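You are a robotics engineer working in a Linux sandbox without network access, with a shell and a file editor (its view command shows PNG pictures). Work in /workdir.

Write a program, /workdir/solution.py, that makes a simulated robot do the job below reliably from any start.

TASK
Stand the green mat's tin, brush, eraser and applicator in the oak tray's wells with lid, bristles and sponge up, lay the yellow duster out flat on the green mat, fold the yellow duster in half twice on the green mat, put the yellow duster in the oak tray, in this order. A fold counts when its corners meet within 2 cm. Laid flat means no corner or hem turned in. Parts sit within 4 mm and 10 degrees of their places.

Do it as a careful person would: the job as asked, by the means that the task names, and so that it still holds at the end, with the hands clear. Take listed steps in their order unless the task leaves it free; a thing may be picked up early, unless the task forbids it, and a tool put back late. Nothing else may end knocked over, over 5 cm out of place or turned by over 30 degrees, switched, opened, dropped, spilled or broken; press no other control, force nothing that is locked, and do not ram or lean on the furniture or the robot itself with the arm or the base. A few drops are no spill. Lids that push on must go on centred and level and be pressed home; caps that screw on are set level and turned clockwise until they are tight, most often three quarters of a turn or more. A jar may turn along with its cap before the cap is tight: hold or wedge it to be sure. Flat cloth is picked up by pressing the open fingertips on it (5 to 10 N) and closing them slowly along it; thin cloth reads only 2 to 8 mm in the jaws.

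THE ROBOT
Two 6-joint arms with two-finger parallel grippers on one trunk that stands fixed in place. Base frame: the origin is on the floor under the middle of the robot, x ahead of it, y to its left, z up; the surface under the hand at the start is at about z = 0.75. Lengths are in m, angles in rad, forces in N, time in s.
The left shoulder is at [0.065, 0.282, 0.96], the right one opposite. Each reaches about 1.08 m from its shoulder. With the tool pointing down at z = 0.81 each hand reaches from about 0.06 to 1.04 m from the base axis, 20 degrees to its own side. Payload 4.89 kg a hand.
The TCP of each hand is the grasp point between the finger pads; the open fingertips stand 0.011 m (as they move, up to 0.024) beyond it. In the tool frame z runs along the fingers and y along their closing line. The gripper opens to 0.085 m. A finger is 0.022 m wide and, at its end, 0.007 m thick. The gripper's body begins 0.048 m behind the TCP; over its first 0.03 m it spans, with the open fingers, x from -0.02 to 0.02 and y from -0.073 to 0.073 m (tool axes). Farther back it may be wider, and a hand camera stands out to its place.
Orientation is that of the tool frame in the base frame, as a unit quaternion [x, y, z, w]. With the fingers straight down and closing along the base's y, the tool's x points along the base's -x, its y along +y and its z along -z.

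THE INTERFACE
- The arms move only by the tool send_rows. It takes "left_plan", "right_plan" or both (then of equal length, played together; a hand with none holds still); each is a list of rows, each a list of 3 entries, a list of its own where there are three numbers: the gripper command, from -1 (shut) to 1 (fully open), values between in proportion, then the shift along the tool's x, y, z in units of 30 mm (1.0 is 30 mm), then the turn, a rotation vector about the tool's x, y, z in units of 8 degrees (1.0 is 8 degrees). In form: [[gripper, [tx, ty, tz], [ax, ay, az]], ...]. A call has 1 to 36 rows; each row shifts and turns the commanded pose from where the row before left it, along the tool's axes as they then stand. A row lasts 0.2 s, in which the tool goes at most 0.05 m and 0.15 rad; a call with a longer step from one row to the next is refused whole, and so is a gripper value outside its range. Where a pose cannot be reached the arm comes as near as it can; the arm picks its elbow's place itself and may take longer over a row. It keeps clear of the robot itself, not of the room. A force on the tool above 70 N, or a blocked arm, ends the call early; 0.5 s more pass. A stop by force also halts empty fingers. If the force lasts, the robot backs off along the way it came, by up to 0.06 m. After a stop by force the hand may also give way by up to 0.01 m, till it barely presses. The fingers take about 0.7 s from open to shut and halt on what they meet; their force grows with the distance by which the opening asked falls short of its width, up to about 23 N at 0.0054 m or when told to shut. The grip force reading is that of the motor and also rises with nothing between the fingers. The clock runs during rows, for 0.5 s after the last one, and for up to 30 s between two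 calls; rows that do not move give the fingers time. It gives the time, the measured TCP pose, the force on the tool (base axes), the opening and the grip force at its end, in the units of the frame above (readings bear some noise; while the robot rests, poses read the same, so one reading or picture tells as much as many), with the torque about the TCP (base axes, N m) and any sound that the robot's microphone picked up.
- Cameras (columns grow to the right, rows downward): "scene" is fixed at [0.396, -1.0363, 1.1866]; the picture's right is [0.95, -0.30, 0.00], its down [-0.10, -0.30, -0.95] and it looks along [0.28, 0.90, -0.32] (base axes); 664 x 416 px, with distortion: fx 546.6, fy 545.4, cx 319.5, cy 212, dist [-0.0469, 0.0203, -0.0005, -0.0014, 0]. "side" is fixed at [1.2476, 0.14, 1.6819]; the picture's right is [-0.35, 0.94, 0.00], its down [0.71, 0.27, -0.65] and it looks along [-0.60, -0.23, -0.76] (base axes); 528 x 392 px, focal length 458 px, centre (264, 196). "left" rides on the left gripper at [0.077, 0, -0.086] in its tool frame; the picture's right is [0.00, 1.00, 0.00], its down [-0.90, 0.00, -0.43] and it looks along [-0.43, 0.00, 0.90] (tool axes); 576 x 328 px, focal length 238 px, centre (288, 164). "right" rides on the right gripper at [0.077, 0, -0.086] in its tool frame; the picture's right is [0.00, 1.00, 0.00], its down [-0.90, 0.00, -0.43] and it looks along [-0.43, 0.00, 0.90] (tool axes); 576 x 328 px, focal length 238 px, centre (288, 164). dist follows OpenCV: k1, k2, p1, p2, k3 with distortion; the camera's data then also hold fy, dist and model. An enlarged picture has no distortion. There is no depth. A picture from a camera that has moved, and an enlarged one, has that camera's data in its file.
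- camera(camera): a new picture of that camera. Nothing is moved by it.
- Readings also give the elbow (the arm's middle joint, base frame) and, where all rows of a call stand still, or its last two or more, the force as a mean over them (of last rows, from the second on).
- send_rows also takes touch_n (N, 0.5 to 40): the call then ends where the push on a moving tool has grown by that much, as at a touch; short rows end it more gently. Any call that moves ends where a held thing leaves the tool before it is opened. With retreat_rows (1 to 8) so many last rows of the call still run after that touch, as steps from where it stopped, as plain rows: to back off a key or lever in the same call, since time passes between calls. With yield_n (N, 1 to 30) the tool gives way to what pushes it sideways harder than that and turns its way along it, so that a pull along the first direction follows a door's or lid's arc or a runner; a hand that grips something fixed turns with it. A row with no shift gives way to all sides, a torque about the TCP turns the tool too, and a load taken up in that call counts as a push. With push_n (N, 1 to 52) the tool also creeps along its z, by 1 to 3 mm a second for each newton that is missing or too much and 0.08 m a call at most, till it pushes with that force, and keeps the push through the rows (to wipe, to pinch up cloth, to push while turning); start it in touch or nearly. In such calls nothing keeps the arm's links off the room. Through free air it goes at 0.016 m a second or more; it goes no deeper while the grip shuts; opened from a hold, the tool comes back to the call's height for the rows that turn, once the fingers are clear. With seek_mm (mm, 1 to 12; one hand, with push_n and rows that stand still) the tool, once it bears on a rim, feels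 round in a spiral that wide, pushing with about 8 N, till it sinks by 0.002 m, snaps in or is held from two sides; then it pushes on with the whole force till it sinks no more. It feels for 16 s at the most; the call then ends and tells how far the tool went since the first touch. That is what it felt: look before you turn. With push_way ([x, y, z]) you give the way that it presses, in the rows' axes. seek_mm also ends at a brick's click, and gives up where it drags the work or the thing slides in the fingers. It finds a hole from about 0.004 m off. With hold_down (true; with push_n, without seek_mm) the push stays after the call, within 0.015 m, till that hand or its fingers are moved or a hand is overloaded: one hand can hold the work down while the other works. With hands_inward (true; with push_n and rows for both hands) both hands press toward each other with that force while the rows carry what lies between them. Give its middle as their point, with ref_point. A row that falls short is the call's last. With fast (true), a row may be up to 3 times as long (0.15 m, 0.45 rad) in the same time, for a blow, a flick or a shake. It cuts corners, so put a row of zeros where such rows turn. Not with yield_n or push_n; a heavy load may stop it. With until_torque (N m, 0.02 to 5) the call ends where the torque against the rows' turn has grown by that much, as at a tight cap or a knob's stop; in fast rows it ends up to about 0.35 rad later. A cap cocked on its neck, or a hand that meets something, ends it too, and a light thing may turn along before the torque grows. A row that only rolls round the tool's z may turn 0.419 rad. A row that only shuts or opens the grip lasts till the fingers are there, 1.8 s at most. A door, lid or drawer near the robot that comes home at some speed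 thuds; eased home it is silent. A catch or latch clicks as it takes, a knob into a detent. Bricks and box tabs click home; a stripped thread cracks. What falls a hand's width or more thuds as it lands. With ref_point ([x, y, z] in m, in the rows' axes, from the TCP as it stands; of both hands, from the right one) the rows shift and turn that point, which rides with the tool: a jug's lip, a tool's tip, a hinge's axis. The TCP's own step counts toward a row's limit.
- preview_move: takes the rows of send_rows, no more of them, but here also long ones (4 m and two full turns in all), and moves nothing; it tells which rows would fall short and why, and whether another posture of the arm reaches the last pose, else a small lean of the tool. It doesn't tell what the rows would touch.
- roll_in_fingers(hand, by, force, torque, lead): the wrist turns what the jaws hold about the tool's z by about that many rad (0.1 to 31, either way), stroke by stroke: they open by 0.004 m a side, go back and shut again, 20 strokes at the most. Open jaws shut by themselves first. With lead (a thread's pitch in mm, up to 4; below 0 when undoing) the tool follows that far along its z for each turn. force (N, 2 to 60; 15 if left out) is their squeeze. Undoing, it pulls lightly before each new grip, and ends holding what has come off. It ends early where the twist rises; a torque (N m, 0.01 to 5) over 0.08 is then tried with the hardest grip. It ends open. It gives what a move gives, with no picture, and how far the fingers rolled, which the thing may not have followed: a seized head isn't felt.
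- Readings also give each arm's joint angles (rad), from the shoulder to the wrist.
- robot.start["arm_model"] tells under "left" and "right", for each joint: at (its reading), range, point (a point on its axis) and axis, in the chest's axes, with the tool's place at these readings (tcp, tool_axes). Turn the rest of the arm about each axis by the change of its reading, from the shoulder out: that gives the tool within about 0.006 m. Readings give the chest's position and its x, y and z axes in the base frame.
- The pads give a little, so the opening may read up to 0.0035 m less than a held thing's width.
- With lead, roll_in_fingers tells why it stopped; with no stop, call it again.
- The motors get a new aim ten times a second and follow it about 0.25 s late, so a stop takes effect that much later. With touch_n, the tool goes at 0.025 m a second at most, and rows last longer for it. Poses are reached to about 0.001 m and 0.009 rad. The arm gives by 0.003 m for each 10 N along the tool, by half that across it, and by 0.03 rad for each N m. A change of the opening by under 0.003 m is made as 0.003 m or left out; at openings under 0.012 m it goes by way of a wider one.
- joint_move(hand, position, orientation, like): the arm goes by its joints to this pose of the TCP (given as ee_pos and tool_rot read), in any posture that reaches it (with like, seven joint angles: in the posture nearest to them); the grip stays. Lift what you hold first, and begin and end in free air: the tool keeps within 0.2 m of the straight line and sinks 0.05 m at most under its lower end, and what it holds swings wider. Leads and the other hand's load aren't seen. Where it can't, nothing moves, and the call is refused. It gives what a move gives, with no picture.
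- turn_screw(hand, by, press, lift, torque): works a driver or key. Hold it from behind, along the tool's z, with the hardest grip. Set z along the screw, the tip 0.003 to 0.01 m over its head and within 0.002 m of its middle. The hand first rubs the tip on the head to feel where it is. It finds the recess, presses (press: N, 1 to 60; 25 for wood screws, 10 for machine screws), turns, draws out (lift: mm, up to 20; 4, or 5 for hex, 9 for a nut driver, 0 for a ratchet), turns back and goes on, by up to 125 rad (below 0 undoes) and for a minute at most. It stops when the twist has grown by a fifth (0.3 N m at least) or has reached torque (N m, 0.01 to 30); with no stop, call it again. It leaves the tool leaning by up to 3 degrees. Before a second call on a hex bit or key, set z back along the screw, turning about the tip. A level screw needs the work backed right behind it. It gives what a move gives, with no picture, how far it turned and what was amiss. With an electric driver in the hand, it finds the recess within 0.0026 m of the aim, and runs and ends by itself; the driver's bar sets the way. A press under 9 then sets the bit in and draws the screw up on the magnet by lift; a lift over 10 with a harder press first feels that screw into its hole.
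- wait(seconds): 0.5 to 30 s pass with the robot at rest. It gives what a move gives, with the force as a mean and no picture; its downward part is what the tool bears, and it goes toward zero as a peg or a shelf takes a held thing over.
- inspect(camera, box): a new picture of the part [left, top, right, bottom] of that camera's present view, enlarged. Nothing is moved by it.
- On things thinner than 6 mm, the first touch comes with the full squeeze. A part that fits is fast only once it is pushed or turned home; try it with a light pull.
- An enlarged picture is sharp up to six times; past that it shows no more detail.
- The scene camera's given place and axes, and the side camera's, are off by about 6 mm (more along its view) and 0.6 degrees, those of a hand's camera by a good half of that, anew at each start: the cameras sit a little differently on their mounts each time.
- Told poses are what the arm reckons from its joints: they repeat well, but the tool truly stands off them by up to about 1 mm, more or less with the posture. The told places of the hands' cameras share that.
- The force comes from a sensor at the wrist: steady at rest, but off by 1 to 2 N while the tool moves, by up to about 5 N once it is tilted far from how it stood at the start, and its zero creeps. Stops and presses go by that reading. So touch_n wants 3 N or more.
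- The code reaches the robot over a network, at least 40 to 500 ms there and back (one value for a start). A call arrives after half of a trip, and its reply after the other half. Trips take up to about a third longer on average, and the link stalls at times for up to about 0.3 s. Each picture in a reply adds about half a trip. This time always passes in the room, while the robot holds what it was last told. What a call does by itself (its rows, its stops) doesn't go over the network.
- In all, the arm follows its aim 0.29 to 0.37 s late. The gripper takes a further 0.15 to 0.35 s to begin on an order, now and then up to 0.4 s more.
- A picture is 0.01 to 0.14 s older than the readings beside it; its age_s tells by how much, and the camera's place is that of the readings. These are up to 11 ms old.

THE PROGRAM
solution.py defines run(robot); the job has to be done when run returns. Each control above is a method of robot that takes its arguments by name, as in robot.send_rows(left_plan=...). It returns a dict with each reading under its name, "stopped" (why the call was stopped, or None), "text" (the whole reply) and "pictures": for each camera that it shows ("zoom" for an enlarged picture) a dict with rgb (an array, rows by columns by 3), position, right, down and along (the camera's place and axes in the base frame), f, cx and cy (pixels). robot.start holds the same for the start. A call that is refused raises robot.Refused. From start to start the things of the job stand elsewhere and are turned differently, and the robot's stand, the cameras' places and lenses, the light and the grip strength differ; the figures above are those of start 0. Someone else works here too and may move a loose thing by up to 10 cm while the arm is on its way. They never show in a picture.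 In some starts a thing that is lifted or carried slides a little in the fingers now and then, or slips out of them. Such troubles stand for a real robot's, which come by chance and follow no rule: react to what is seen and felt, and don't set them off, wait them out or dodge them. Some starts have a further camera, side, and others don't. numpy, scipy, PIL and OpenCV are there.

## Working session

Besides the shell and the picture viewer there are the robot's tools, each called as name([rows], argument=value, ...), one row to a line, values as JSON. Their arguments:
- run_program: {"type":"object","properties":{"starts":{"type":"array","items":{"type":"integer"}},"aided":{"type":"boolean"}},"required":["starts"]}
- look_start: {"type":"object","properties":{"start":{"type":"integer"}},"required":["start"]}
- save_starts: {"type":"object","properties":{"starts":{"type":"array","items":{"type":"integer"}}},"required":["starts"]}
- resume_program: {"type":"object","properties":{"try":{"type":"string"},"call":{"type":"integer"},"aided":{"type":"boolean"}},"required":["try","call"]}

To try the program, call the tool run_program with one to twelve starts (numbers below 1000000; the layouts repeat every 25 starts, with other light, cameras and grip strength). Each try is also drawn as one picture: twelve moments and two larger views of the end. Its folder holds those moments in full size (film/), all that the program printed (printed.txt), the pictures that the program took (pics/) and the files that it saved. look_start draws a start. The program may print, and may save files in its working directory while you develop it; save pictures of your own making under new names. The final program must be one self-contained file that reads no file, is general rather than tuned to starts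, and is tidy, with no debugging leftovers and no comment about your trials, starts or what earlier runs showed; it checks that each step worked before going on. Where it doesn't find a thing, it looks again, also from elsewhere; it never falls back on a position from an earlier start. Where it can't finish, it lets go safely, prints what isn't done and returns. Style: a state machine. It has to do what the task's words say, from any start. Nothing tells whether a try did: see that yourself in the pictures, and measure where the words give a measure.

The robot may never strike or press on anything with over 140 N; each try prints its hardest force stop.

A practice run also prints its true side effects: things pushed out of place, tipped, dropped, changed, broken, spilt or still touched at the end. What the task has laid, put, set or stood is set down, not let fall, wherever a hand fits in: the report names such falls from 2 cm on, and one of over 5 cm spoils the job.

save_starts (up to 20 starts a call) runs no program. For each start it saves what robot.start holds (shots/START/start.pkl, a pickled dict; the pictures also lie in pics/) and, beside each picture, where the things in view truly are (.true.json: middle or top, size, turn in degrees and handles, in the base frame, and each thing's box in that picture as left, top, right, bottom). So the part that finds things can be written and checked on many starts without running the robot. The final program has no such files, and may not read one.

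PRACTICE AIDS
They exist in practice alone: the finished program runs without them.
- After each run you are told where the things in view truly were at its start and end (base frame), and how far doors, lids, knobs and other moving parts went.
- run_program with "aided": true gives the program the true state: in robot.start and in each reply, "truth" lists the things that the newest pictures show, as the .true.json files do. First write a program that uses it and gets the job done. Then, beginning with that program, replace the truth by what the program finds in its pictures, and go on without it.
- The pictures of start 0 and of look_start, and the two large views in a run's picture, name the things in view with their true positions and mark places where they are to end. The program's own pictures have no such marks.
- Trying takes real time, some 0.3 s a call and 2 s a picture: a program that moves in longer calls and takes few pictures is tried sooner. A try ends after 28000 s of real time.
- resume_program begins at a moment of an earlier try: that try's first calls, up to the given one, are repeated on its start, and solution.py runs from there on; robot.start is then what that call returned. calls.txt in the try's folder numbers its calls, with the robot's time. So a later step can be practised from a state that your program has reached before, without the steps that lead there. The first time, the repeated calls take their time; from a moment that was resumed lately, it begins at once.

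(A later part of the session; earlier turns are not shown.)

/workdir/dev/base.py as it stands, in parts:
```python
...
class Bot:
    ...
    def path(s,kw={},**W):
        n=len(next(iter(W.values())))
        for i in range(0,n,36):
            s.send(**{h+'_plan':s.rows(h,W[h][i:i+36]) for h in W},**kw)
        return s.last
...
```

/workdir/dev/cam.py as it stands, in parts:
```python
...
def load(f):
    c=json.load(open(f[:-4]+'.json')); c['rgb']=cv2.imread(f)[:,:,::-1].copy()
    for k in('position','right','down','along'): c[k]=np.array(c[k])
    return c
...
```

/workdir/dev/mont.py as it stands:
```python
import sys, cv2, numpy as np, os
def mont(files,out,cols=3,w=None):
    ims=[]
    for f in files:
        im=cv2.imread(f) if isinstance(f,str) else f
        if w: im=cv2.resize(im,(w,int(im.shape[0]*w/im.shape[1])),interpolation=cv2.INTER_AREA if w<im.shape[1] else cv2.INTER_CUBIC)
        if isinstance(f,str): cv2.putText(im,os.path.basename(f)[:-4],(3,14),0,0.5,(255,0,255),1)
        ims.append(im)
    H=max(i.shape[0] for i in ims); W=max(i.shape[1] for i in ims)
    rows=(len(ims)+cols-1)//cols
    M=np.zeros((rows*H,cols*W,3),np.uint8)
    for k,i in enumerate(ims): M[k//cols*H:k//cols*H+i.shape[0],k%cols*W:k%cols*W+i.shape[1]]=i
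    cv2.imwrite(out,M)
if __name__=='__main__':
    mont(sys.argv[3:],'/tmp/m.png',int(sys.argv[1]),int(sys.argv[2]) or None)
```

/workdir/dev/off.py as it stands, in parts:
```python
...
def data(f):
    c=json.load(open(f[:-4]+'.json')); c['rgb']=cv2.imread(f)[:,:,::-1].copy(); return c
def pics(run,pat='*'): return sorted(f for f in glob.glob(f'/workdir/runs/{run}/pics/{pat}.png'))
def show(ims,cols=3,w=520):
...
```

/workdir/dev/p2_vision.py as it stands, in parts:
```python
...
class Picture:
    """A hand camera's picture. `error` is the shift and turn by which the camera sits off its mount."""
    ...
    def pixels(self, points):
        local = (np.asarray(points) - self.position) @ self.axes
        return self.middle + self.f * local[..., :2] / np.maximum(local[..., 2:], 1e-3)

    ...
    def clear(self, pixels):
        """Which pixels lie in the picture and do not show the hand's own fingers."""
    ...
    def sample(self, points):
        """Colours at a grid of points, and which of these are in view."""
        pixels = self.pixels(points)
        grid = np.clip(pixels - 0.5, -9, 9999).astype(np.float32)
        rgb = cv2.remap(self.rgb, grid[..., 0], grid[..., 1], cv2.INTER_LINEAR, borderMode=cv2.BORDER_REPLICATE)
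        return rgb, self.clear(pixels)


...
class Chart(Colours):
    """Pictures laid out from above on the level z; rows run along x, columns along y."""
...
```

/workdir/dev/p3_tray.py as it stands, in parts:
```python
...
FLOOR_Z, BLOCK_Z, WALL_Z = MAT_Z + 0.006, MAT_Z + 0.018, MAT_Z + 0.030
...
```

```bash
cd /workdir; cat dev/x.py; cat solution.py
```

```text
import sys, os, time
from p1_motion import *
from dbg import *
MAT=0.759
P=lambda h,x,y,z,yaw=0,lean=(0,0):(np.array([x,y,z]),reaching(h,np.array([x,y,z]),yaw,lean))
def near_yaw(h,g,yaw):
    a=heading(outward(h,g)); return a+wrap(yaw-a,math.pi)
def pinch(r,grips,gap=0.035,push=7,n=4,z=MAT):
    """grips: hand->(xy,yaw)"""
    r.play(r.route({h:[P(h,*g,0.83,y)] for h,(g,y) in grips.items()}),{h:[gap] for h in grips})
    r.play(r.route({h:[P(h,*g,z+fingertip(gap)+0.001,y)] for h,(g,y) in grips.items()},0.015))
    for h in grips:
        gaps=[gap]*2+list(np.linspace(gap,0,n+1)[1:])
        r.play({h:[r.aim[h]]*len(gaps)},{h:gaps},push_n=push); print('pinch',h,r.force(h),r.pose(h)[0],r.gap(h))
def arch(h,a,b,yaw,peak,z0,z1,n=20,lean=(0,0)):
    out=[]
    for k in range(1,n+1):
        t=k/n; s=(1-math.cos(math.pi*t))/2*0.5+t*0.5
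        xy=a+(b-a)*s; z=z0+(z1-z0)*s+peak*math.sin(math.pi*s)**0.9
        out.append(P(h,*xy,z,yaw,np.array(lean)*s))
    return out
def park(r,look=(0.62,-0.33,1.08)):
    r.play(r.route({h:[(r.aim[h][0]*[1,1,0]+[0,0,max(0.86,r.aim[h][0][2])],r.aim[h][1])] for h in HANDS}))
    r.play(r.route({'left':[P('left',0.5,0.1,1.0)],'right':[P('right',*look)]}),{h:[OPEN] for h in HANDS})
def pinch2(r,grips,gap=0.04,bite=0.028,push=7,n=3,z=MAT,side=0.012):
    """grips: hand->(point on hem, inward dir). inner finger pad face at `bite` inside hem; stays still."""
    Y={}; S={}
    for h,(e,d) in grips.items():
        Y[h]=near_yaw(h,e,heading(d)-math.pi/2); S[h]=e+d*bite
    r.play(r.route({h:[P(h,*(S[h]-grips[h][1]*gap/2),0.82,Y[h])] for h in grips}),{h:[gap] for h in grips})
    r.play(r.route({h:[P(h,*(S[h]-grips[h][1]*gap/2),z+fingertip(gap)+0.001,Y[h])] for h in grips},0.015))
    for h in grips:
        r.play({h:[r.aim[h]]*2},push_n=push)
        gaps=list(np.linspace(gap,0,n+1)[1:])+[0]*3
        p,R=r.aim[h]
        r.play({h:[(p+at(grips[h][1],0)*(gap-g)/2,R) for g in gaps]},{h:gaps},push_n=push); print('pinch',h,r.force(h),r.pose(h)[0],S[h],r.gap(h))
    return S,Y
def sides(C): print('   sides',[round(apart(C[i],C[i-1]),3) for i in range(4)],'diag %.3f %.3f'%(apart(C[0],C[2]),apart(C[1],C[3])))
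def aimcam(h,target,dist,az,el):
    a=at(along(az)*math.cos(el),-math.sin(el)); right=at(across(along(az)),0)*-1
    for sgn in (-1,1):
        y=right*sgn; dn=np.cross(a,y)
        z=a*math.cos(CAMERA_PITCH)-dn*math.sin(CAMERA_PITCH); x=np.cross(y,z); R=np.column_stack([x,y,z])
        p=np.array(target)-a*dist-R@CAMERA_AT
        if reachable(h,p,R): return p,R
def pinchb(r,grips,gap=0.036,push=7,n=3,z=MAT):
    """both hands at once; grips: hand->(xy,yaw)"""
    r.play(r.route({h:[P(h,*g,0.82,y)] for h,(g,y) in grips.items()}),{h:[gap] for h in grips})
    r.play(r.route({h:[P(h,*g,z+fingertip(gap)+0.001,y)] for h,(g,y) in grips.items()},0.015))
    gaps=[gap]*3+list(np.linspace(gap,0,n+1)[1:])
    r.play({h:[r.aim[h]]*len(gaps) for h in grips},{h:gaps for h in grips},push_n=push)
    for h in grips: print('pinch',h,r.force(h),r.pose(h)[0],r.gap(h))
def pair(c,z,th,half,yaws,lean=0,spread=(0,0)):
    u=along(th); v=across(u)
    return {h:P(h,*(np.array(c)+SIDE[h]*v*half),z,th+yaws[h],u*lean-SIDE[h]*v*spread[i]) for i,h in enumerate(HANDS)}
def run2(r,ps,step): r.play(r.route({h:[p[h] for p in ps] for h in HANDS},step))
def pinchl(r,grips,gap=0.04,push=7,n=3,z=MAT):
    """grips: hand->(xy,R)"""
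    T={h:(at(g,z+0.011*abs(R[2,0])+0.002)-R[:,2]*fingertip(gap),R) for h,(g,R) in grips.items()}
    r.play(r.route({h:[(p+[0,0,0.04],R)] for h,(p,R) in T.items()}),{h:[gap] for h in grips})
    r.play(r.route({h:[T[h]] for h in T},0.015))
    gaps=[gap]*3+list(np.linspace(gap,0,n+1)[1:])
    r.play({h:[r.aim[h]]*len(gaps) for h in grips},{h:gaps for h in grips},push_n=push)
    for h in grips: print('pinch',h,r.force(h),r.pose(h)[0],T[h][0].round(4),r.gap(h))
def shift(r,ds,step=0.02,hands=HANDS):
    r.play(r.route({h:[(r.aim[h][0]+d,r.aim[h][1]) for d in ds] for h in hands},step))
def edge(r,h,e,d,yaw,bite=0.04,gap=0.05,lam=0.07,push=7,n=10,share=1.0,z=MAT,extra=(0,0),last=0.0):
    """share=1: inner finger still, 0: centred"""
    e=np.array(e,float); d=unit(d); R=tool(yaw,d*lam+np.array(extra))
    c=e+d*(bite-gap/2)
    p=at(c,z+(gap/2+0.007)*math.sin(lam)+0.011*abs(R[2,0])+0.003)-R[:,2]*fingertip(gap)
    r.go(h,(p+[0,0,0.04],R),gap=gap); r.go(h,(p,R),step=0.015)
    r.play({h:[r.aim[h]]*3},push_n=push); print('   torque',r.reply[h+'_torque'],r.force(h),r.pose(h)[0][2])
    gaps=list(np.linspace(gap,last,n+1)[1:])+[last]*3
    p,R=r.aim[h]
    r.play({h:[(p+at(d,0)*share*(gap-g)/2+UP*(fingertip(g)-fingertip(gap)-(gap-g)/2*math.sin(lam)),R) for g in gaps]},{h:gaps},push_n=push); g1=r.gap(h); print('   ',r.force(h))
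    p,R=r.aim[h]
    r.play({h:[(p+UP*0.004,R)]*3},{h:[0]})
    print('edge',h,r.pose(h)[0],g1,r.gap(h))
def zoom(r,h): r.robot.inspect(camera=h,box=[188,120,388,280])
def press(r,spots,gap=0.06,push=5,z=MAT,come=(0,0)):
    """spots: hand->(xy,yaw)"""
    zt=z+fingertip(gap); come=np.array(come)
    r.play(r.route({h:[P(h,*(np.array(g)-come),zt+0.05,y)] for h,(g,y) in spots.items()}),{h:[gap] for h in spots})
    r.play(r.route({h:[P(h,*(np.array(g)-come),zt+0.014,y),P(h,*g,zt+0.006,y),P(h,*g,zt+0.002,y)] for h,(g,y) in spots.items()},0.012))
    r.play({h:[r.aim[h]]*4 for h in spots},push_n=push)
    shift(r,[[0,0,0.05]],0.02,list(spots))
def spread(C): return round(max(apart(a,b) for a in C for b in C),3)
def fold2(r,h,x,yl,yr,land=0.052,lean=0.7,zend=0.774,opening=0.02,lam=0.04,push=4,out=([0,-0.04,0.015],[0,-0.05,0.08]),peak=0.95):
    edge(r,h,(x,yl),(0,-1),0,bite=0.04,gap=0.05,lam=lam,push=push,n=5)
    p,R=r.aim[h]; y0=p[1]; y1=yr+land
    def pose(y,z,lean):
        R=tool(0,(0,lean)); return (np.array([x,y,z])-R[:,2]*0.024,R)
    ym=(y0+y1)/2; rad=(y0-y1)/2
    way=[pose(ym+rad*math.cos(a),0.766+peak*rad*math.sin(a),-lam+(lean+lam)*a/math.pi) for a in np.linspace(0,math.pi,13)[1:]]
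    r.go(h,*way[:11],pose(y1,zend,lean),step=0.03); cl(r,'down')
    r.fingers([h],[opening]); cl(r,'open')
    shift(r,out,0.02,[h])
def carry(r,h,e,lam=0.025,push=7,bite=0.04):
    edge(r,h,e,(0,-1),0,bite=bite,gap=bite+0.01,lam=lam,push=push,n=5); cl(r,'pinched')
    def pose(x,y,z,lean,yaw):
        R=tool(yaw,(lean,0)); return (np.array([x,y,z])-R[:,2]*0.024,R)
    r.go(h,pose(e[0],e[1]-0.05,0.82,0,0),pose(e[0],e[1]-0.10,0.95,0,0),step=0.03); C=cl(r,'up','scene'); print(spread(C))
    Y=math.pi/2
    r.go(h,pose(0.89,0.025,0.95,0.3,Y),step=0.03); cl(r,'over','scene')
    r.go(h,pose(0.89,0.025,0.89,0.3,Y),pose(0.85,0.025,0.85,0.3,Y),pose(0.78,0.025,0.785,0.3,Y),pose(0.765,0.025,0.773,0.3,Y),step=0.02); cl(r,'down')
    r.fingers([h],[0.03])
    shift(r,[[-0.015,0,0.05],[-0.015,0,0.12]],0.02,[h])
    r.go(h,P(h,0.78,0.0,0.88,0.0,(0.1,0))); C=cl(r,'end','right'); print(spread(C))
import sys, pickle
sys.path.insert(0,'/workdir/dev')
from x import *
def above(h,xy,z,yaw,lean=(0,0)):
    R=tool(yaw,lean)
    for _ in range(3):
        p=at(xy,z)-R@CAMERA_AT; R=reaching(h,p,yaw,lean)
    return at(xy,z)-R@CAMERA_AT,R
def run(robot):
    robot=Spy(robot); r=Rig(robot); D={}
    def shot(tag,h,centre=None,half=0.06):
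        rep=robot.camera(camera=h); pic=rep['pictures'][h]; D[tag]=dict(pic=pic,pose=r.pose(h),hand=h)
        if centre is not None:
            v=np.array(centre)-pic['position']; z=v@pic['along']; u=pic['cx']+pic['f']*(v@pic['right'])/z; w=pic['cy']+pic['f']*(v@pic['down'])/z
            a=pic['f']*half/z; box=[max(0,u-a*1.75),max(0,w-a),min(576,u+a*1.75),min(328,w+a)]
            D[tag+'_z']=dict(pic=robot.inspect(camera=h,box=[int(b) for b in box])['pictures']['zoom'],pose=r.pose(h),hand=h)
    home={'left':P('left',0.45,0.40,1.10),'right':P('right',0.45,-0.45,1.10)}
    r.play(r.route({'left':[P('left',0.60,0.25,1.12,0,(0.15,0))],'right':[P('right',0.60,-0.25,1.12,0,(0.15,0))]}))
    shot('over_l','left'); shot('over_r','right'); robot.camera(camera='scene')
    m=np.array([t for t in robot.truth.values() if t['name']=='green mat'][0]['centre'][:2])
    for h in HANDS:
        r.go(OTHER[h],home[OTHER[h]])
        T=m+([-0.15,0.0] if h=='left' else [-0.05,-0.12]); a=heading(outward(h,T))
        for k,(dy,z,lean) in enumerate([(-2.1,0.92,0),(0,0.92,0.5),(2.1,0.92,0),(0,1.05,0)]):
            r.go(h,P(h,*(T-along(a)*lean*0.16),z,a+dy,along(a)*lean)); shot(f'cal_{h}_{k}',h)
        wells=m+[-0.037,0.215]; a=heading(outward(h,wells))
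        r.go(h,above(h,wells,1.01,0)); shot('wells_'+h,h,at(wells,0.78),0.075)
        if h=='left':
            for n in ('dubbin tin','buffing brush','suede eraser','sponge-tipped'):
                c=robot.thing(n)['centre']; r.go(h,above(h,c[:2],1.0,0)); shot(n,h,c,0.062 if 'brush' in n else 0.04)
            c=robot.thing('duster')['centre']; r.go(h,above(h,c[:2],1.06,0)); shot('heap',h,c,0.14)
            r.go(h,above(h,wells+[0.08,0],1.01,0)); shot('wells2',h,at(wells,0.78),0.075)
    pickle.dump(dict(D=D,truth=robot.truth),open('data.pkl','wb'))
```

```bash
cd /workdir; cat > /tmp/t2.py <<'E'
import sys; sys.path.insert(0,'/workdir/dev')
from p3_tray import *; from off import *
Z=np.zeros(6); ims=[]
for run,m in [('034_start0',(.7,-.19)),('034_start1',(.85,-.09)),('034_start6',(.75,-.24)),('034_start14',(.75,-.19))]:
    over=[Picture(data(f),Z) for f in pics(run,'00[23]_*')]
    chart = Chart(over, (0.8, 0.0), np.array([0.44, 0.72]), BLOCK_Z + 0.006, 0.002)
    ims.append(chart.rgb*chart.seen[...,None])
    k=np.zeros_like(chart.rgb)
    for m,c in ((chart.green,(0,160,0)),(chart.wood,(160,100,50)),(chart.yellow,(255,255,0)),(chart.red,(255,0,0)),(chart.grey,(128,128,128))): k[m]=c
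    ims.append(k)
show(ims,2,650)
E
python3 /tmp/t2.py; ls runs/034_start0/pics | head -60
```

```text
000_left.json
000_left.png
000_right.json
000_right.png
000_scene.json
000_scene.png
000_side.json
000_side.png
002_left.json
002_left.png
003_right.json
003_right.png
004_scene.json
004_scene.png
008_left.json
008_left.png
010_left.json
010_left.png
013_left.json
013_left.png
015_left.json
015_left.png
018_left.json
018_left.png
019_zoom.json
019_zoom.png
021_left.json
021_left.png
022_zoom.json
022_zoom.png
024_left.json
024_left.png
025_zoom.json
025_zoom.png
027_left.json
027_left.png
028_zoom.json
028_zoom.png
031_left.json
031_left.png
032_zoom.json
032_zoom.png
034_left.json
034_left.png
035_zoom.json
035_zoom.png
038_left.json
038_left.png
039_zoom.json
039_zoom.png
043_right.json
043_right.png
045_right.json
045_right.png
048_right.json
048_right.png
050_right.json
050_right.png
053_right.json
053_right.png
```

View /tmp/m.png

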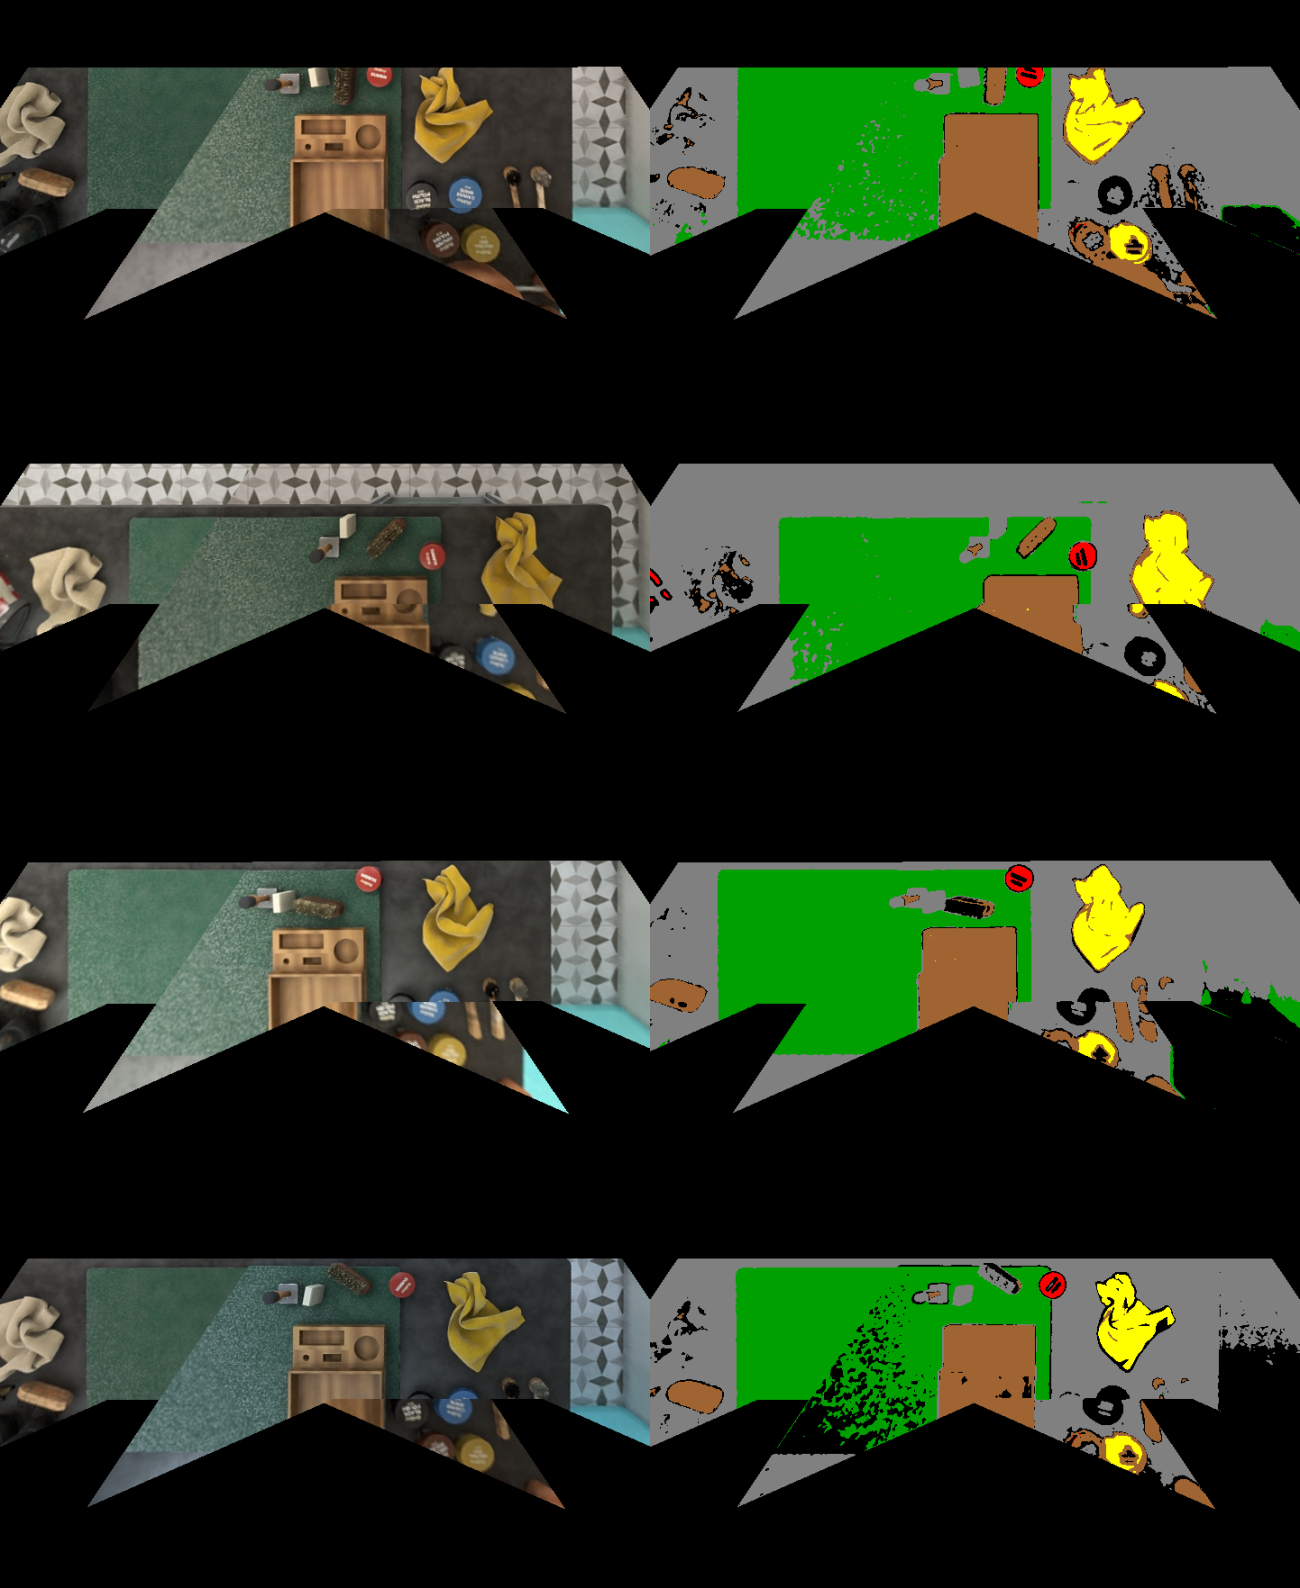

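```bash
cd /workdir; cat > /tmp/t2.py <<'E'
import sys; sys.path.insert(0,'/workdir/dev')
from p3_tray import *; from off import *
Z=np.zeros(6); ims=[]
for run,m in [('034_start1',(.85,-.09)),('034_start14',(.75,-.19))]:
    for f in pics(run,'002_*'):
        p=Picture(data(f),Z); im=p.rgb.copy()
        g=np.moveaxis(np.indices(im.shape[:2]),0,-1)[...,::-1]+.5; im[~p.clear(g)]*=np.float32([1,.8,1.3])
        ims.append(im)
    ims.append(data(pics(run,'000_scene')[0])['rgb'])
show(ims,2,650)
E
python3 /tmp/t2.py
```

```text
(no output)
```

View /tmp/m.png

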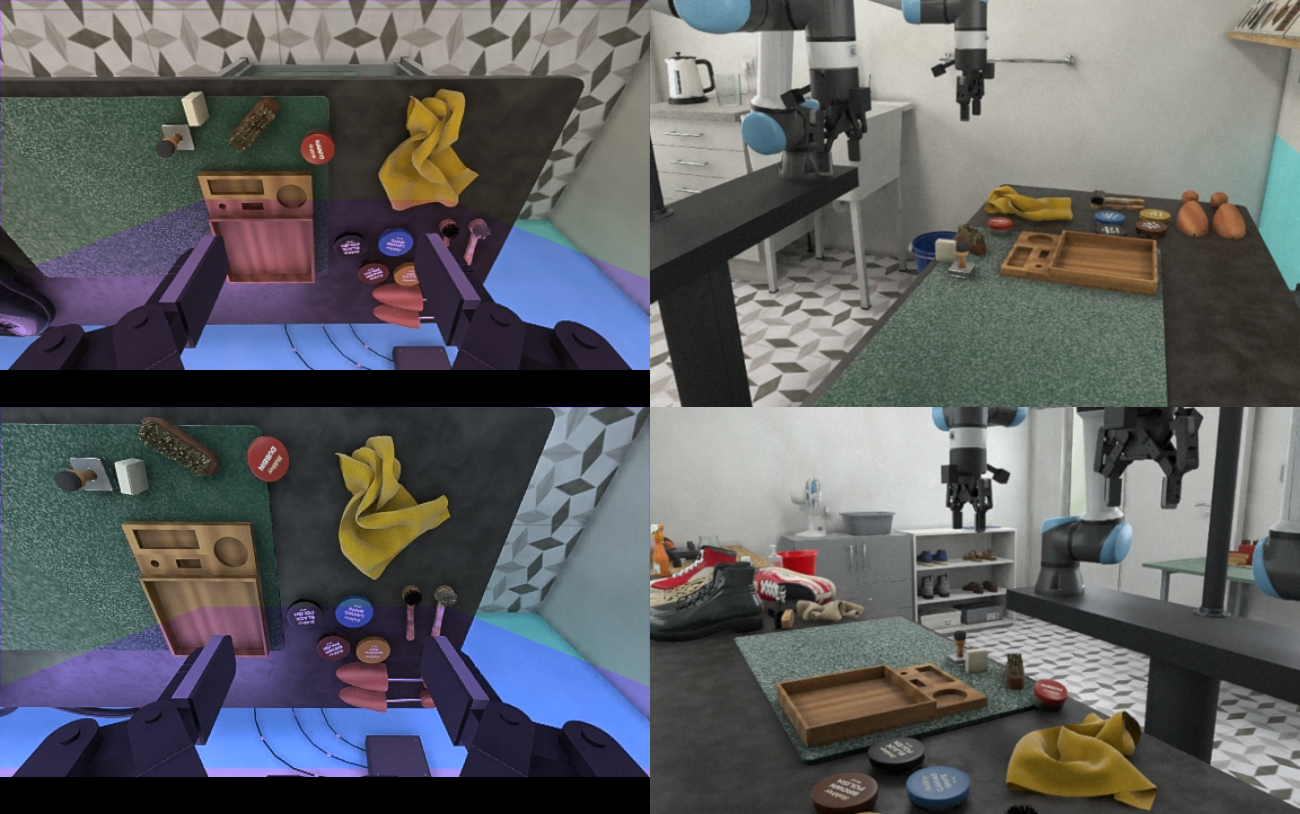

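```bash
cd /workdir; ls shots/3 shots/3/pics; python3 -c "
import json
t=json.load(open('shots/3/pics/000_left.true.json'))
for x in (t if isinstance(t,list) else t.get('things',t)): print(x)
" | cut -c1-330 | head -30
```

```text
shots/3:
pics
start.pkl

shots/3/pics:
000_left.json
000_left.png
000_left.true.json
000_right.json
000_right.png
000_right.true.json
000_scene.json
000_scene.png
000_scene.true.json
000_side.json
000_side.png
000_side.true.json
{'name': 'red dubbin tin', 'centre': [0.692, 0.165, 0.773], 'size': [0.056, 0.056, 0.029], 'yaw': -90.0, 'tilt': 0, 'foot_top_z': [0.759, 0.788], 'box': [153, 123, 193, 159]}
{'name': 'goat-hair buffing brush', 'centre': [0.69, 0.087, 0.779], 'size': [0.1, 0.033, 0.041], 'yaw': -4.0, 'tilt': 0, 'foot_top_z': [0.759, 0.8], 'box': [101, 108, 145, 170]}
{'name': 'sponge-tipped applicator', 'centre': [0.692, -0.042, 0.794], 'size': [0.025, 0.025, 0.063], 'yaw': -90.0, 'tilt': 0, 'foot_top_z': [0.763, 0.826], 'box': [13, 137, 57, 160]}
{'name': 'suede eraser', 'centre': [0.709, 0.012, 0.781], 'size': [0.04, 0.016, 0.045], 'yaw': -175.0, 'tilt': 0, 'foot_top_z': [0.759, 0.804], 'box': [63, 137, 102, 168]}
{'name': 'yellow duster', 'centre': [0.755, 0.303, 0.766], 'corners': [[0.883, 0.274, 0.763], [0.777, 0.405, 0.751], [0.651, 0.342, 0.764], [0.661, 0.261, 0.758]], 'top_z': 0.797, 'own_corners': [[0.657, 0.342, 0.751], [0.661, 0.261, 0.758], [0.848, 0.306, 0.751], [0.777, 0.405, 0.751]], 'lies_open': 0.29, 'box': [221, 114, 313,
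{'name': 'green mat', 'top': [0.85, -0.26, 0.759], 'size': [0.39, 0.42], 'yaw': 180.0}
{'name': 'oak tray', 'top': [0.958, 0.075, 0.765], 'size': [0.19, 0.184], 'yaw': 180.0}
{'name': 'steel applicator holder', 'centre': [0.692, -0.042, 0.766], 'size': [0.044, 0.044, 0.015], 'yaw': -90.0, 'tilt': 0, 'foot_top_z': [0.759, 0.774], 'box': [34, 126, 73, 153]}
{'name': 'canvas white lid', 'centre': [0.95, 0.36, 0.764], 'size': [0.076, 0.075, 0.011], 'yaw': -105.0, 'tilt': 0, 'foot_top_z': [0.759, 0.77], 'box': [273, 235, 307, 264]}
{'name': 'green mat', 'centre': [0.85, -0.14, 0.754], 'size': [0.7, 0.44, 0.009], 'yaw': -90.0, 'tilt': 0, 'foot_top_z': [0.75, 0.759], 'box': [0, 100, 228, 287]}
{'name': 'canvas white tin', 'centre': [0.95, 0.36, 0.758], 'size': [0.07, 0.07, 0.016], 'yaw': -105.0, 'tilt': 0, 'foot_top_z': [0.75, 0.766], 'box': [275, 234, 302, 242]}
{'name': 'black polish dauber', 'centre': [0.962, 0.48, 0.764], 'size': [0.143, 0.036, 0.029], 'yaw': 10.0, 'tilt': 0, 'foot_top_z': [0.75, 0.779], 'box': [333, 225, 352, 275]}
```

```bash
cd /workdir; cat > /tmp/t3.py <<'E'
import sys; sys.path.insert(0,'/workdir/dev')
from p3_tray import *; from off import *
Z=np.zeros(6)
def truth(s):
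    T={}
    for f in glob.glob(f'shots/{s}/pics/*.true.json'):
        for t in json.load(open(f)):
            if 'centre' in t: T[t['name']]=t
    return T
def col(p,xyz,half=0.008):
    g=np.moveaxis(np.indices((9,9)),0,-1)/4*half-half
    pts=np.dstack([g+xyz[:2],np.full((9,9),xyz[2])]); rgb,_=p.sample(pts); px=p.pixels(pts)
    if not ((px>0)&(px<[576,328])).all(): return np.full(3,np.nan)
    l=np.log(np.median(rgb.reshape(-1,3),0)+4); return np.array([l[0]-l[1],l[2]-l[1],l[1]])
def neutral(p):
    l=np.log(cv2.blur(p.rgb,(5,5))[:200:3,::3].reshape(-1,3)+4); c=np.column_stack([l[:,0]-l[:,1],l[:,2]-l[:,1]])
    m=np.zeros(2)
    for w in (0.25,0.15,0.1,0.1): m=np.median(c[np.abs(c-m).max(1)<w],0)
    return m
for s in range(25):
    T=truth(s); m=np.array(T['green mat']['centre'][:2]); out=''
    for h in ('left','right'):
        p=Picture(data(f'shots/{s}/pics/000_{h}.png'),Z)
        tab=col(p,at(m+([-0.05,0.375] if h=='left' else [-0.12,-0.38]),0.75),0.01); 
        mat=col(p,at(m+([-0.1,0.33] if h=='left' else [-0.12,-0.1]),0.759),0.012); wood=col(p,at(m+[-0.015,0.215],0.777),0.004)
        f=lambda v:' '.join('%5.2f'%x for x in v)
        out+=f' | n {f(neutral(p))} tab {f(tab)} mat {f(mat)} wood {f(wood)}'
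    print('%2d'%s,out)
E
python3 /tmp/t3.py
```

```text
Traceback (most recent call last):
  File "/tmp/t3.py", line 21, in <module>
    T=truth(s); m=np.array(T['green mat']['centre'][:2]); out=''
                           ~^^^^^^^^^^^^^
KeyError: 'green mat'
```

```bash
cd /workdir; python3 - <<'E'
import re
s=open('/tmp/t3.py').read()
s=s.replace("            if 'centre' in t: T[t['name']]=t","            if 'centre' in t: T[t['name']]=t\n            elif t['name']=='oak tray' and 'top' in t: T['m']=np.array(t['top'][:2])-[.108,.215]")
s=s.replace("m=np.array(T['green mat']['centre'][:2])","m=T['m']")
open('/tmp/t3.py','w').write(s)
E
python3 /tmp/t3.py
```

```text
Traceback (most recent call last):
  File "/tmp/t3.py", line 22, in <module>
    T=truth(s); m=T['m']; out=''
  File "/tmp/t3.py", line 9, in truth
    elif t['name']=='oak tray' and 'top' in t: T['m']=np.array(t['top'][:2])-[.108,.215]
         ~^^^^^^^^
TypeError: string indices must be integers, not 'str'
```

```bash
cd /workdir; ls shots/0/pics; head -c 400 shots/0/pics/000_left.true.json; echo; head -c 400 shots/3/pics/000_left.true.json;echo; for f in shots/*/pics/*.true.json; do head -c 1 $f; done
```

```text
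000_left.json
000_left.png
000_left.true.json
000_right.json
000_right.png
000_right.true.json
000_scene.json
000_scene.png
000_scene.true.json
000_side.json
000_side.png
000_side.true.json
{"time_s": 0.0, "things": [{"name": "red dubbin tin", "centre": [0.521, 0.118, 0.773], "size": [0.056, 0.056, 0.029], "yaw": 77.0, "tilt": 0, "foot_top_z": [0.759, 0.788], "box": [113, 5, 168, 56]}, {"name": "goat-hair buffing brush", "centre": [0.54, 0.037, 0.779], "size": [0.1, 0.033, 0.041], "yaw": -4.0, "tilt": 0, "foot_top_z": [0.759, 0.8], "box": [44, 2, 110, 89]}, {"name": "sponge-tipped ap
{"time_s": 0.0, "things": [{"name": "red dubbin tin", "centre": [0.692, 0.165, 0.773], "size": [0.056, 0.056, 0.029], "yaw": -90.0, "tilt": 0, "foot_top_z": [0.759, 0.788], "box": [153, 123, 193, 159]}, {"name": "goat-hair buffing brush", "centre": [0.69, 0.087, 0.779], "size": [0.1, 0.033, 0.041], "yaw": -4.0, "tilt": 0, "foot_top_z": [0.759, 0.8], "box": [101, 108, 145, 170]}, {"name": "sponge-t
{{{{{{{{{{{{{{{{{{{{{{{{{{{{{{{{{{{{{{{{{{{{{{{{{{{{{{{{{{{{{{{{{{{{{{{{{{{{{{{{{{{{{{{{{{{{{{{{{{{{
```

```bash
cd /workdir; sed -i "s/for t in json.load(open(f)):/for t in json.load(open(f))['things']:/" /tmp/t3.py; python3 /tmp/t3.py
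```

```text
 0  | n  0.07 -0.08 tab  0.07 -0.08  3.97 mat -0.26 -0.23  4.31 wood  0.35 -0.42  4.16 | n  0.03 -0.08 tab   nan   nan   nan mat -0.33 -0.20  4.54 wood  0.31 -0.47  3.75
 1  | n  0.04 -0.07 tab  0.03 -0.08  4.22 mat  0.69 -0.13  4.27 wood  0.02 -0.09  3.63 | n  0.02 -0.05 tab  0.02 -0.07  4.32 mat -0.24 -0.17  4.60 wood  0.07 -0.09  3.91
 2  | n  0.00 -0.02 tab  0.01 -0.08  4.09 mat -0.30 -0.19  4.10 wood  0.07 -0.15  3.73 | n -0.01 -0.01 tab  0.02 -0.08  4.05 mat -0.30 -0.18  4.47 wood -0.05 -0.03  3.79
 3  | n  0.02 -0.03 tab  0.23 -1.10  4.88 mat -0.27 -0.19  4.19 wood  0.33 -0.40  3.90 | n  0.05 -0.04 tab  0.07 -0.04  3.95 mat -0.23 -0.18  4.33 wood -0.01 -0.04  3.67
 4  | n  0.06 -0.02 tab  0.05 -0.02  4.47 mat -0.16 -0.17  4.20 wood  0.08 -0.01  4.02 | n  0.03 -0.02 tab  0.05 -0.06  4.15 mat -0.28 -0.17  4.61 wood  0.51 -0.82  3.24
 5  | n  0.01 -0.04 tab  0.01 -0.04  4.41 mat -0.32 -0.17  4.56 wood  0.25 -0.34  4.40 | n  0.04 -0.04 tab  0.06 -0.08  4.21 mat -0.30 -0.20  4.70 wood  0.38 -0.51  3.89
 6  | n  0.00 -0.04 tab  0.00 -0.06  4.25 mat -0.34 -0.19  4.40 wood  0.36 -0.53  4.04 | n  0.01 -0.04 tab  0.03 -0.08  4.31 mat -0.33 -0.20  4.79 wood  0.31 -0.46  4.76
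 7  | n  0.02 -0.00 tab  0.01 -0.02  4.37 mat -0.29 -0.16  4.45 wood  0.32 -0.39  4.06 | n  0.02  0.02 tab  0.04 -0.03  3.89 mat -0.30 -0.14  4.35 wood  0.42 -0.66  3.21
 8  | n  0.07 -0.09 tab  0.07 -0.09  3.91 mat -0.27 -0.27  4.19 wood  0.40 -0.54  3.90 | n -0.00 -0.04 tab  0.01 -0.07  4.19 mat -0.33 -0.20  4.69 wood  0.32 -0.55  3.83
 9  | n  0.02 -0.03 tab  0.00 -0.03  4.19 mat -0.27 -0.19  4.20 wood -0.00 -0.01  4.03 | n  0.05 -0.04 tab  0.07 -0.09  4.01 mat -0.26 -0.19  4.52 wood  0.42 -0.54  3.70
10  | n -0.01 -0.00 tab -0.00 -0.04  4.68 mat -0.26 -0.14  4.38 wood -0.00 -0.02  4.85 | n  0.00 -0.02 tab  0.04 -0.08  3.94 mat -0.28 -0.17  4.36 wood  0.00 -0.03  4.73
11  | n  0.04 -0.05 tab  0.05 -0.06  4.11 mat -0.28 -0.21  4.36 wood  0.32 -0.39  4.06 | n  0.09 -0.06 tab  0.10 -0.07  3.99 mat -0.27 -0.20  4.42 wood  0.45 -0.59  3.35
12  | n  0.02 -0.03 tab  0.26 -0.72  4.85 mat -0.27 -0.17  4.55 wood  0.30 -0.40  4.25 | n -0.01  0.01 tab  0.02 -0.05  4.13 mat -0.31 -0.15  4.69 wood -0.01  0.01  5.01
13  | n  0.01 -0.04 tab  0.03 -0.05  3.90 mat -0.32 -0.19  4.22 wood  0.29 -0.36  4.04 | n  0.02 -0.03 tab  0.04 -0.08  4.07 mat -0.32 -0.18  4.57 wood  0.33 -0.51  3.81
14  | n -0.07  0.05 tab -0.09  0.04  4.20 mat -0.38 -0.09  4.33 wood  0.27 -0.39  3.96 | n  0.01  0.00 tab  0.04 -0.07  3.91 mat -0.28 -0.15  4.46 wood -0.01  0.01  4.73
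15  | n  0.02 -0.02 tab  0.00 -0.00  4.39 mat -0.23 -0.15  4.42 wood  0.34 -0.42  4.11 | n  0.02 -0.01 tab  0.03 -0.05  4.03 mat -0.25 -0.13  4.40 wood -0.05 -0.02  3.78
16  | n -0.01  0.01 tab  0.18 -0.87  5.12 mat -0.34 -0.16  4.39 wood -0.03 -0.01  3.85 | n  0.00 -0.03 tab  0.00 -0.03  4.36 mat -0.36 -0.16  4.76 wood  0.35 -0.62  4.25
17  | n  0.05 -0.03 tab  0.07 -0.08  3.95 mat -0.21 -0.17  4.16 wood  0.43 -0.62  3.54 | n  0.01 -0.02 tab  0.03 -0.06  3.90 mat -0.33 -0.18  4.39 wood  0.48 -0.63  3.12
18  | n  0.03 -0.03 tab  0.04 -0.06  4.16 mat -0.26 -0.16  4.43 wood  0.32 -0.41  4.20 | n  0.06 -0.06 tab  0.08 -0.07  4.20 mat -0.28 -0.18  4.71 wood  0.45 -0.63  3.72
19  | n  0.03 -0.08 tab -0.00 -0.06  4.41 mat -0.28 -0.24  4.34 wood  0.36 -0.55  3.89 | n  0.02 -0.05 tab  0.01 -0.06  4.54 mat -0.25 -0.19  4.87 wood -0.01 -0.06  4.31
20  | n  0.02 -0.00 tab -0.01  0.03  4.75 mat -0.12 -0.12  4.57 wood  0.38 -0.46  3.98 | n  0.04 -0.04 tab  0.04 -0.05  4.12 mat -0.32 -0.17  4.59 wood  0.35 -0.45  3.72
21  | n  0.01 -0.03 tab  0.02 -0.06  4.12 mat -0.29 -0.18  4.35 wood  0.29 -0.34  4.18 | n  0.01 -0.05 tab  0.03 -0.07  4.14 mat -0.33 -0.19  4.63 wood  0.34 -0.52  3.88
22  | n -0.01 -0.04 tab  0.22 -1.18  4.84 mat -0.27 -0.20  4.08 wood  0.32 -0.50  3.80 | n  0.00 -0.02 tab  0.02 -0.08  3.82 mat -0.33 -0.18  4.35 wood  0.39 -0.57  3.44
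23  | n  0.03 -0.07 tab  0.21 -1.06  5.08 mat -0.29 -0.24  4.31 wood  0.34 -0.44  4.13 | n  0.02 -0.02 tab  0.05 -0.07  4.00 mat -0.28 -0.18  4.49 wood  0.38 -0.58  3.95
24  | n  0.02 -0.04 tab  0.02 -0.06  4.37 mat -0.26 -0.18  4.46 wood  0.36 -0.49  4.05 | n  0.02 -0.03 tab  0.04 -0.06  4.34 mat -0.32 -0.18  4.80 wood  0.44 -0.68  3.73
```

```bash
cd /workdir; python3 dev/mont.py 4 330 $(for s in 0 1 6 14; do ls runs/034_start$s/pics/*zoom.png | sed -n 2,5p; done)
```

```text
(no output)
```

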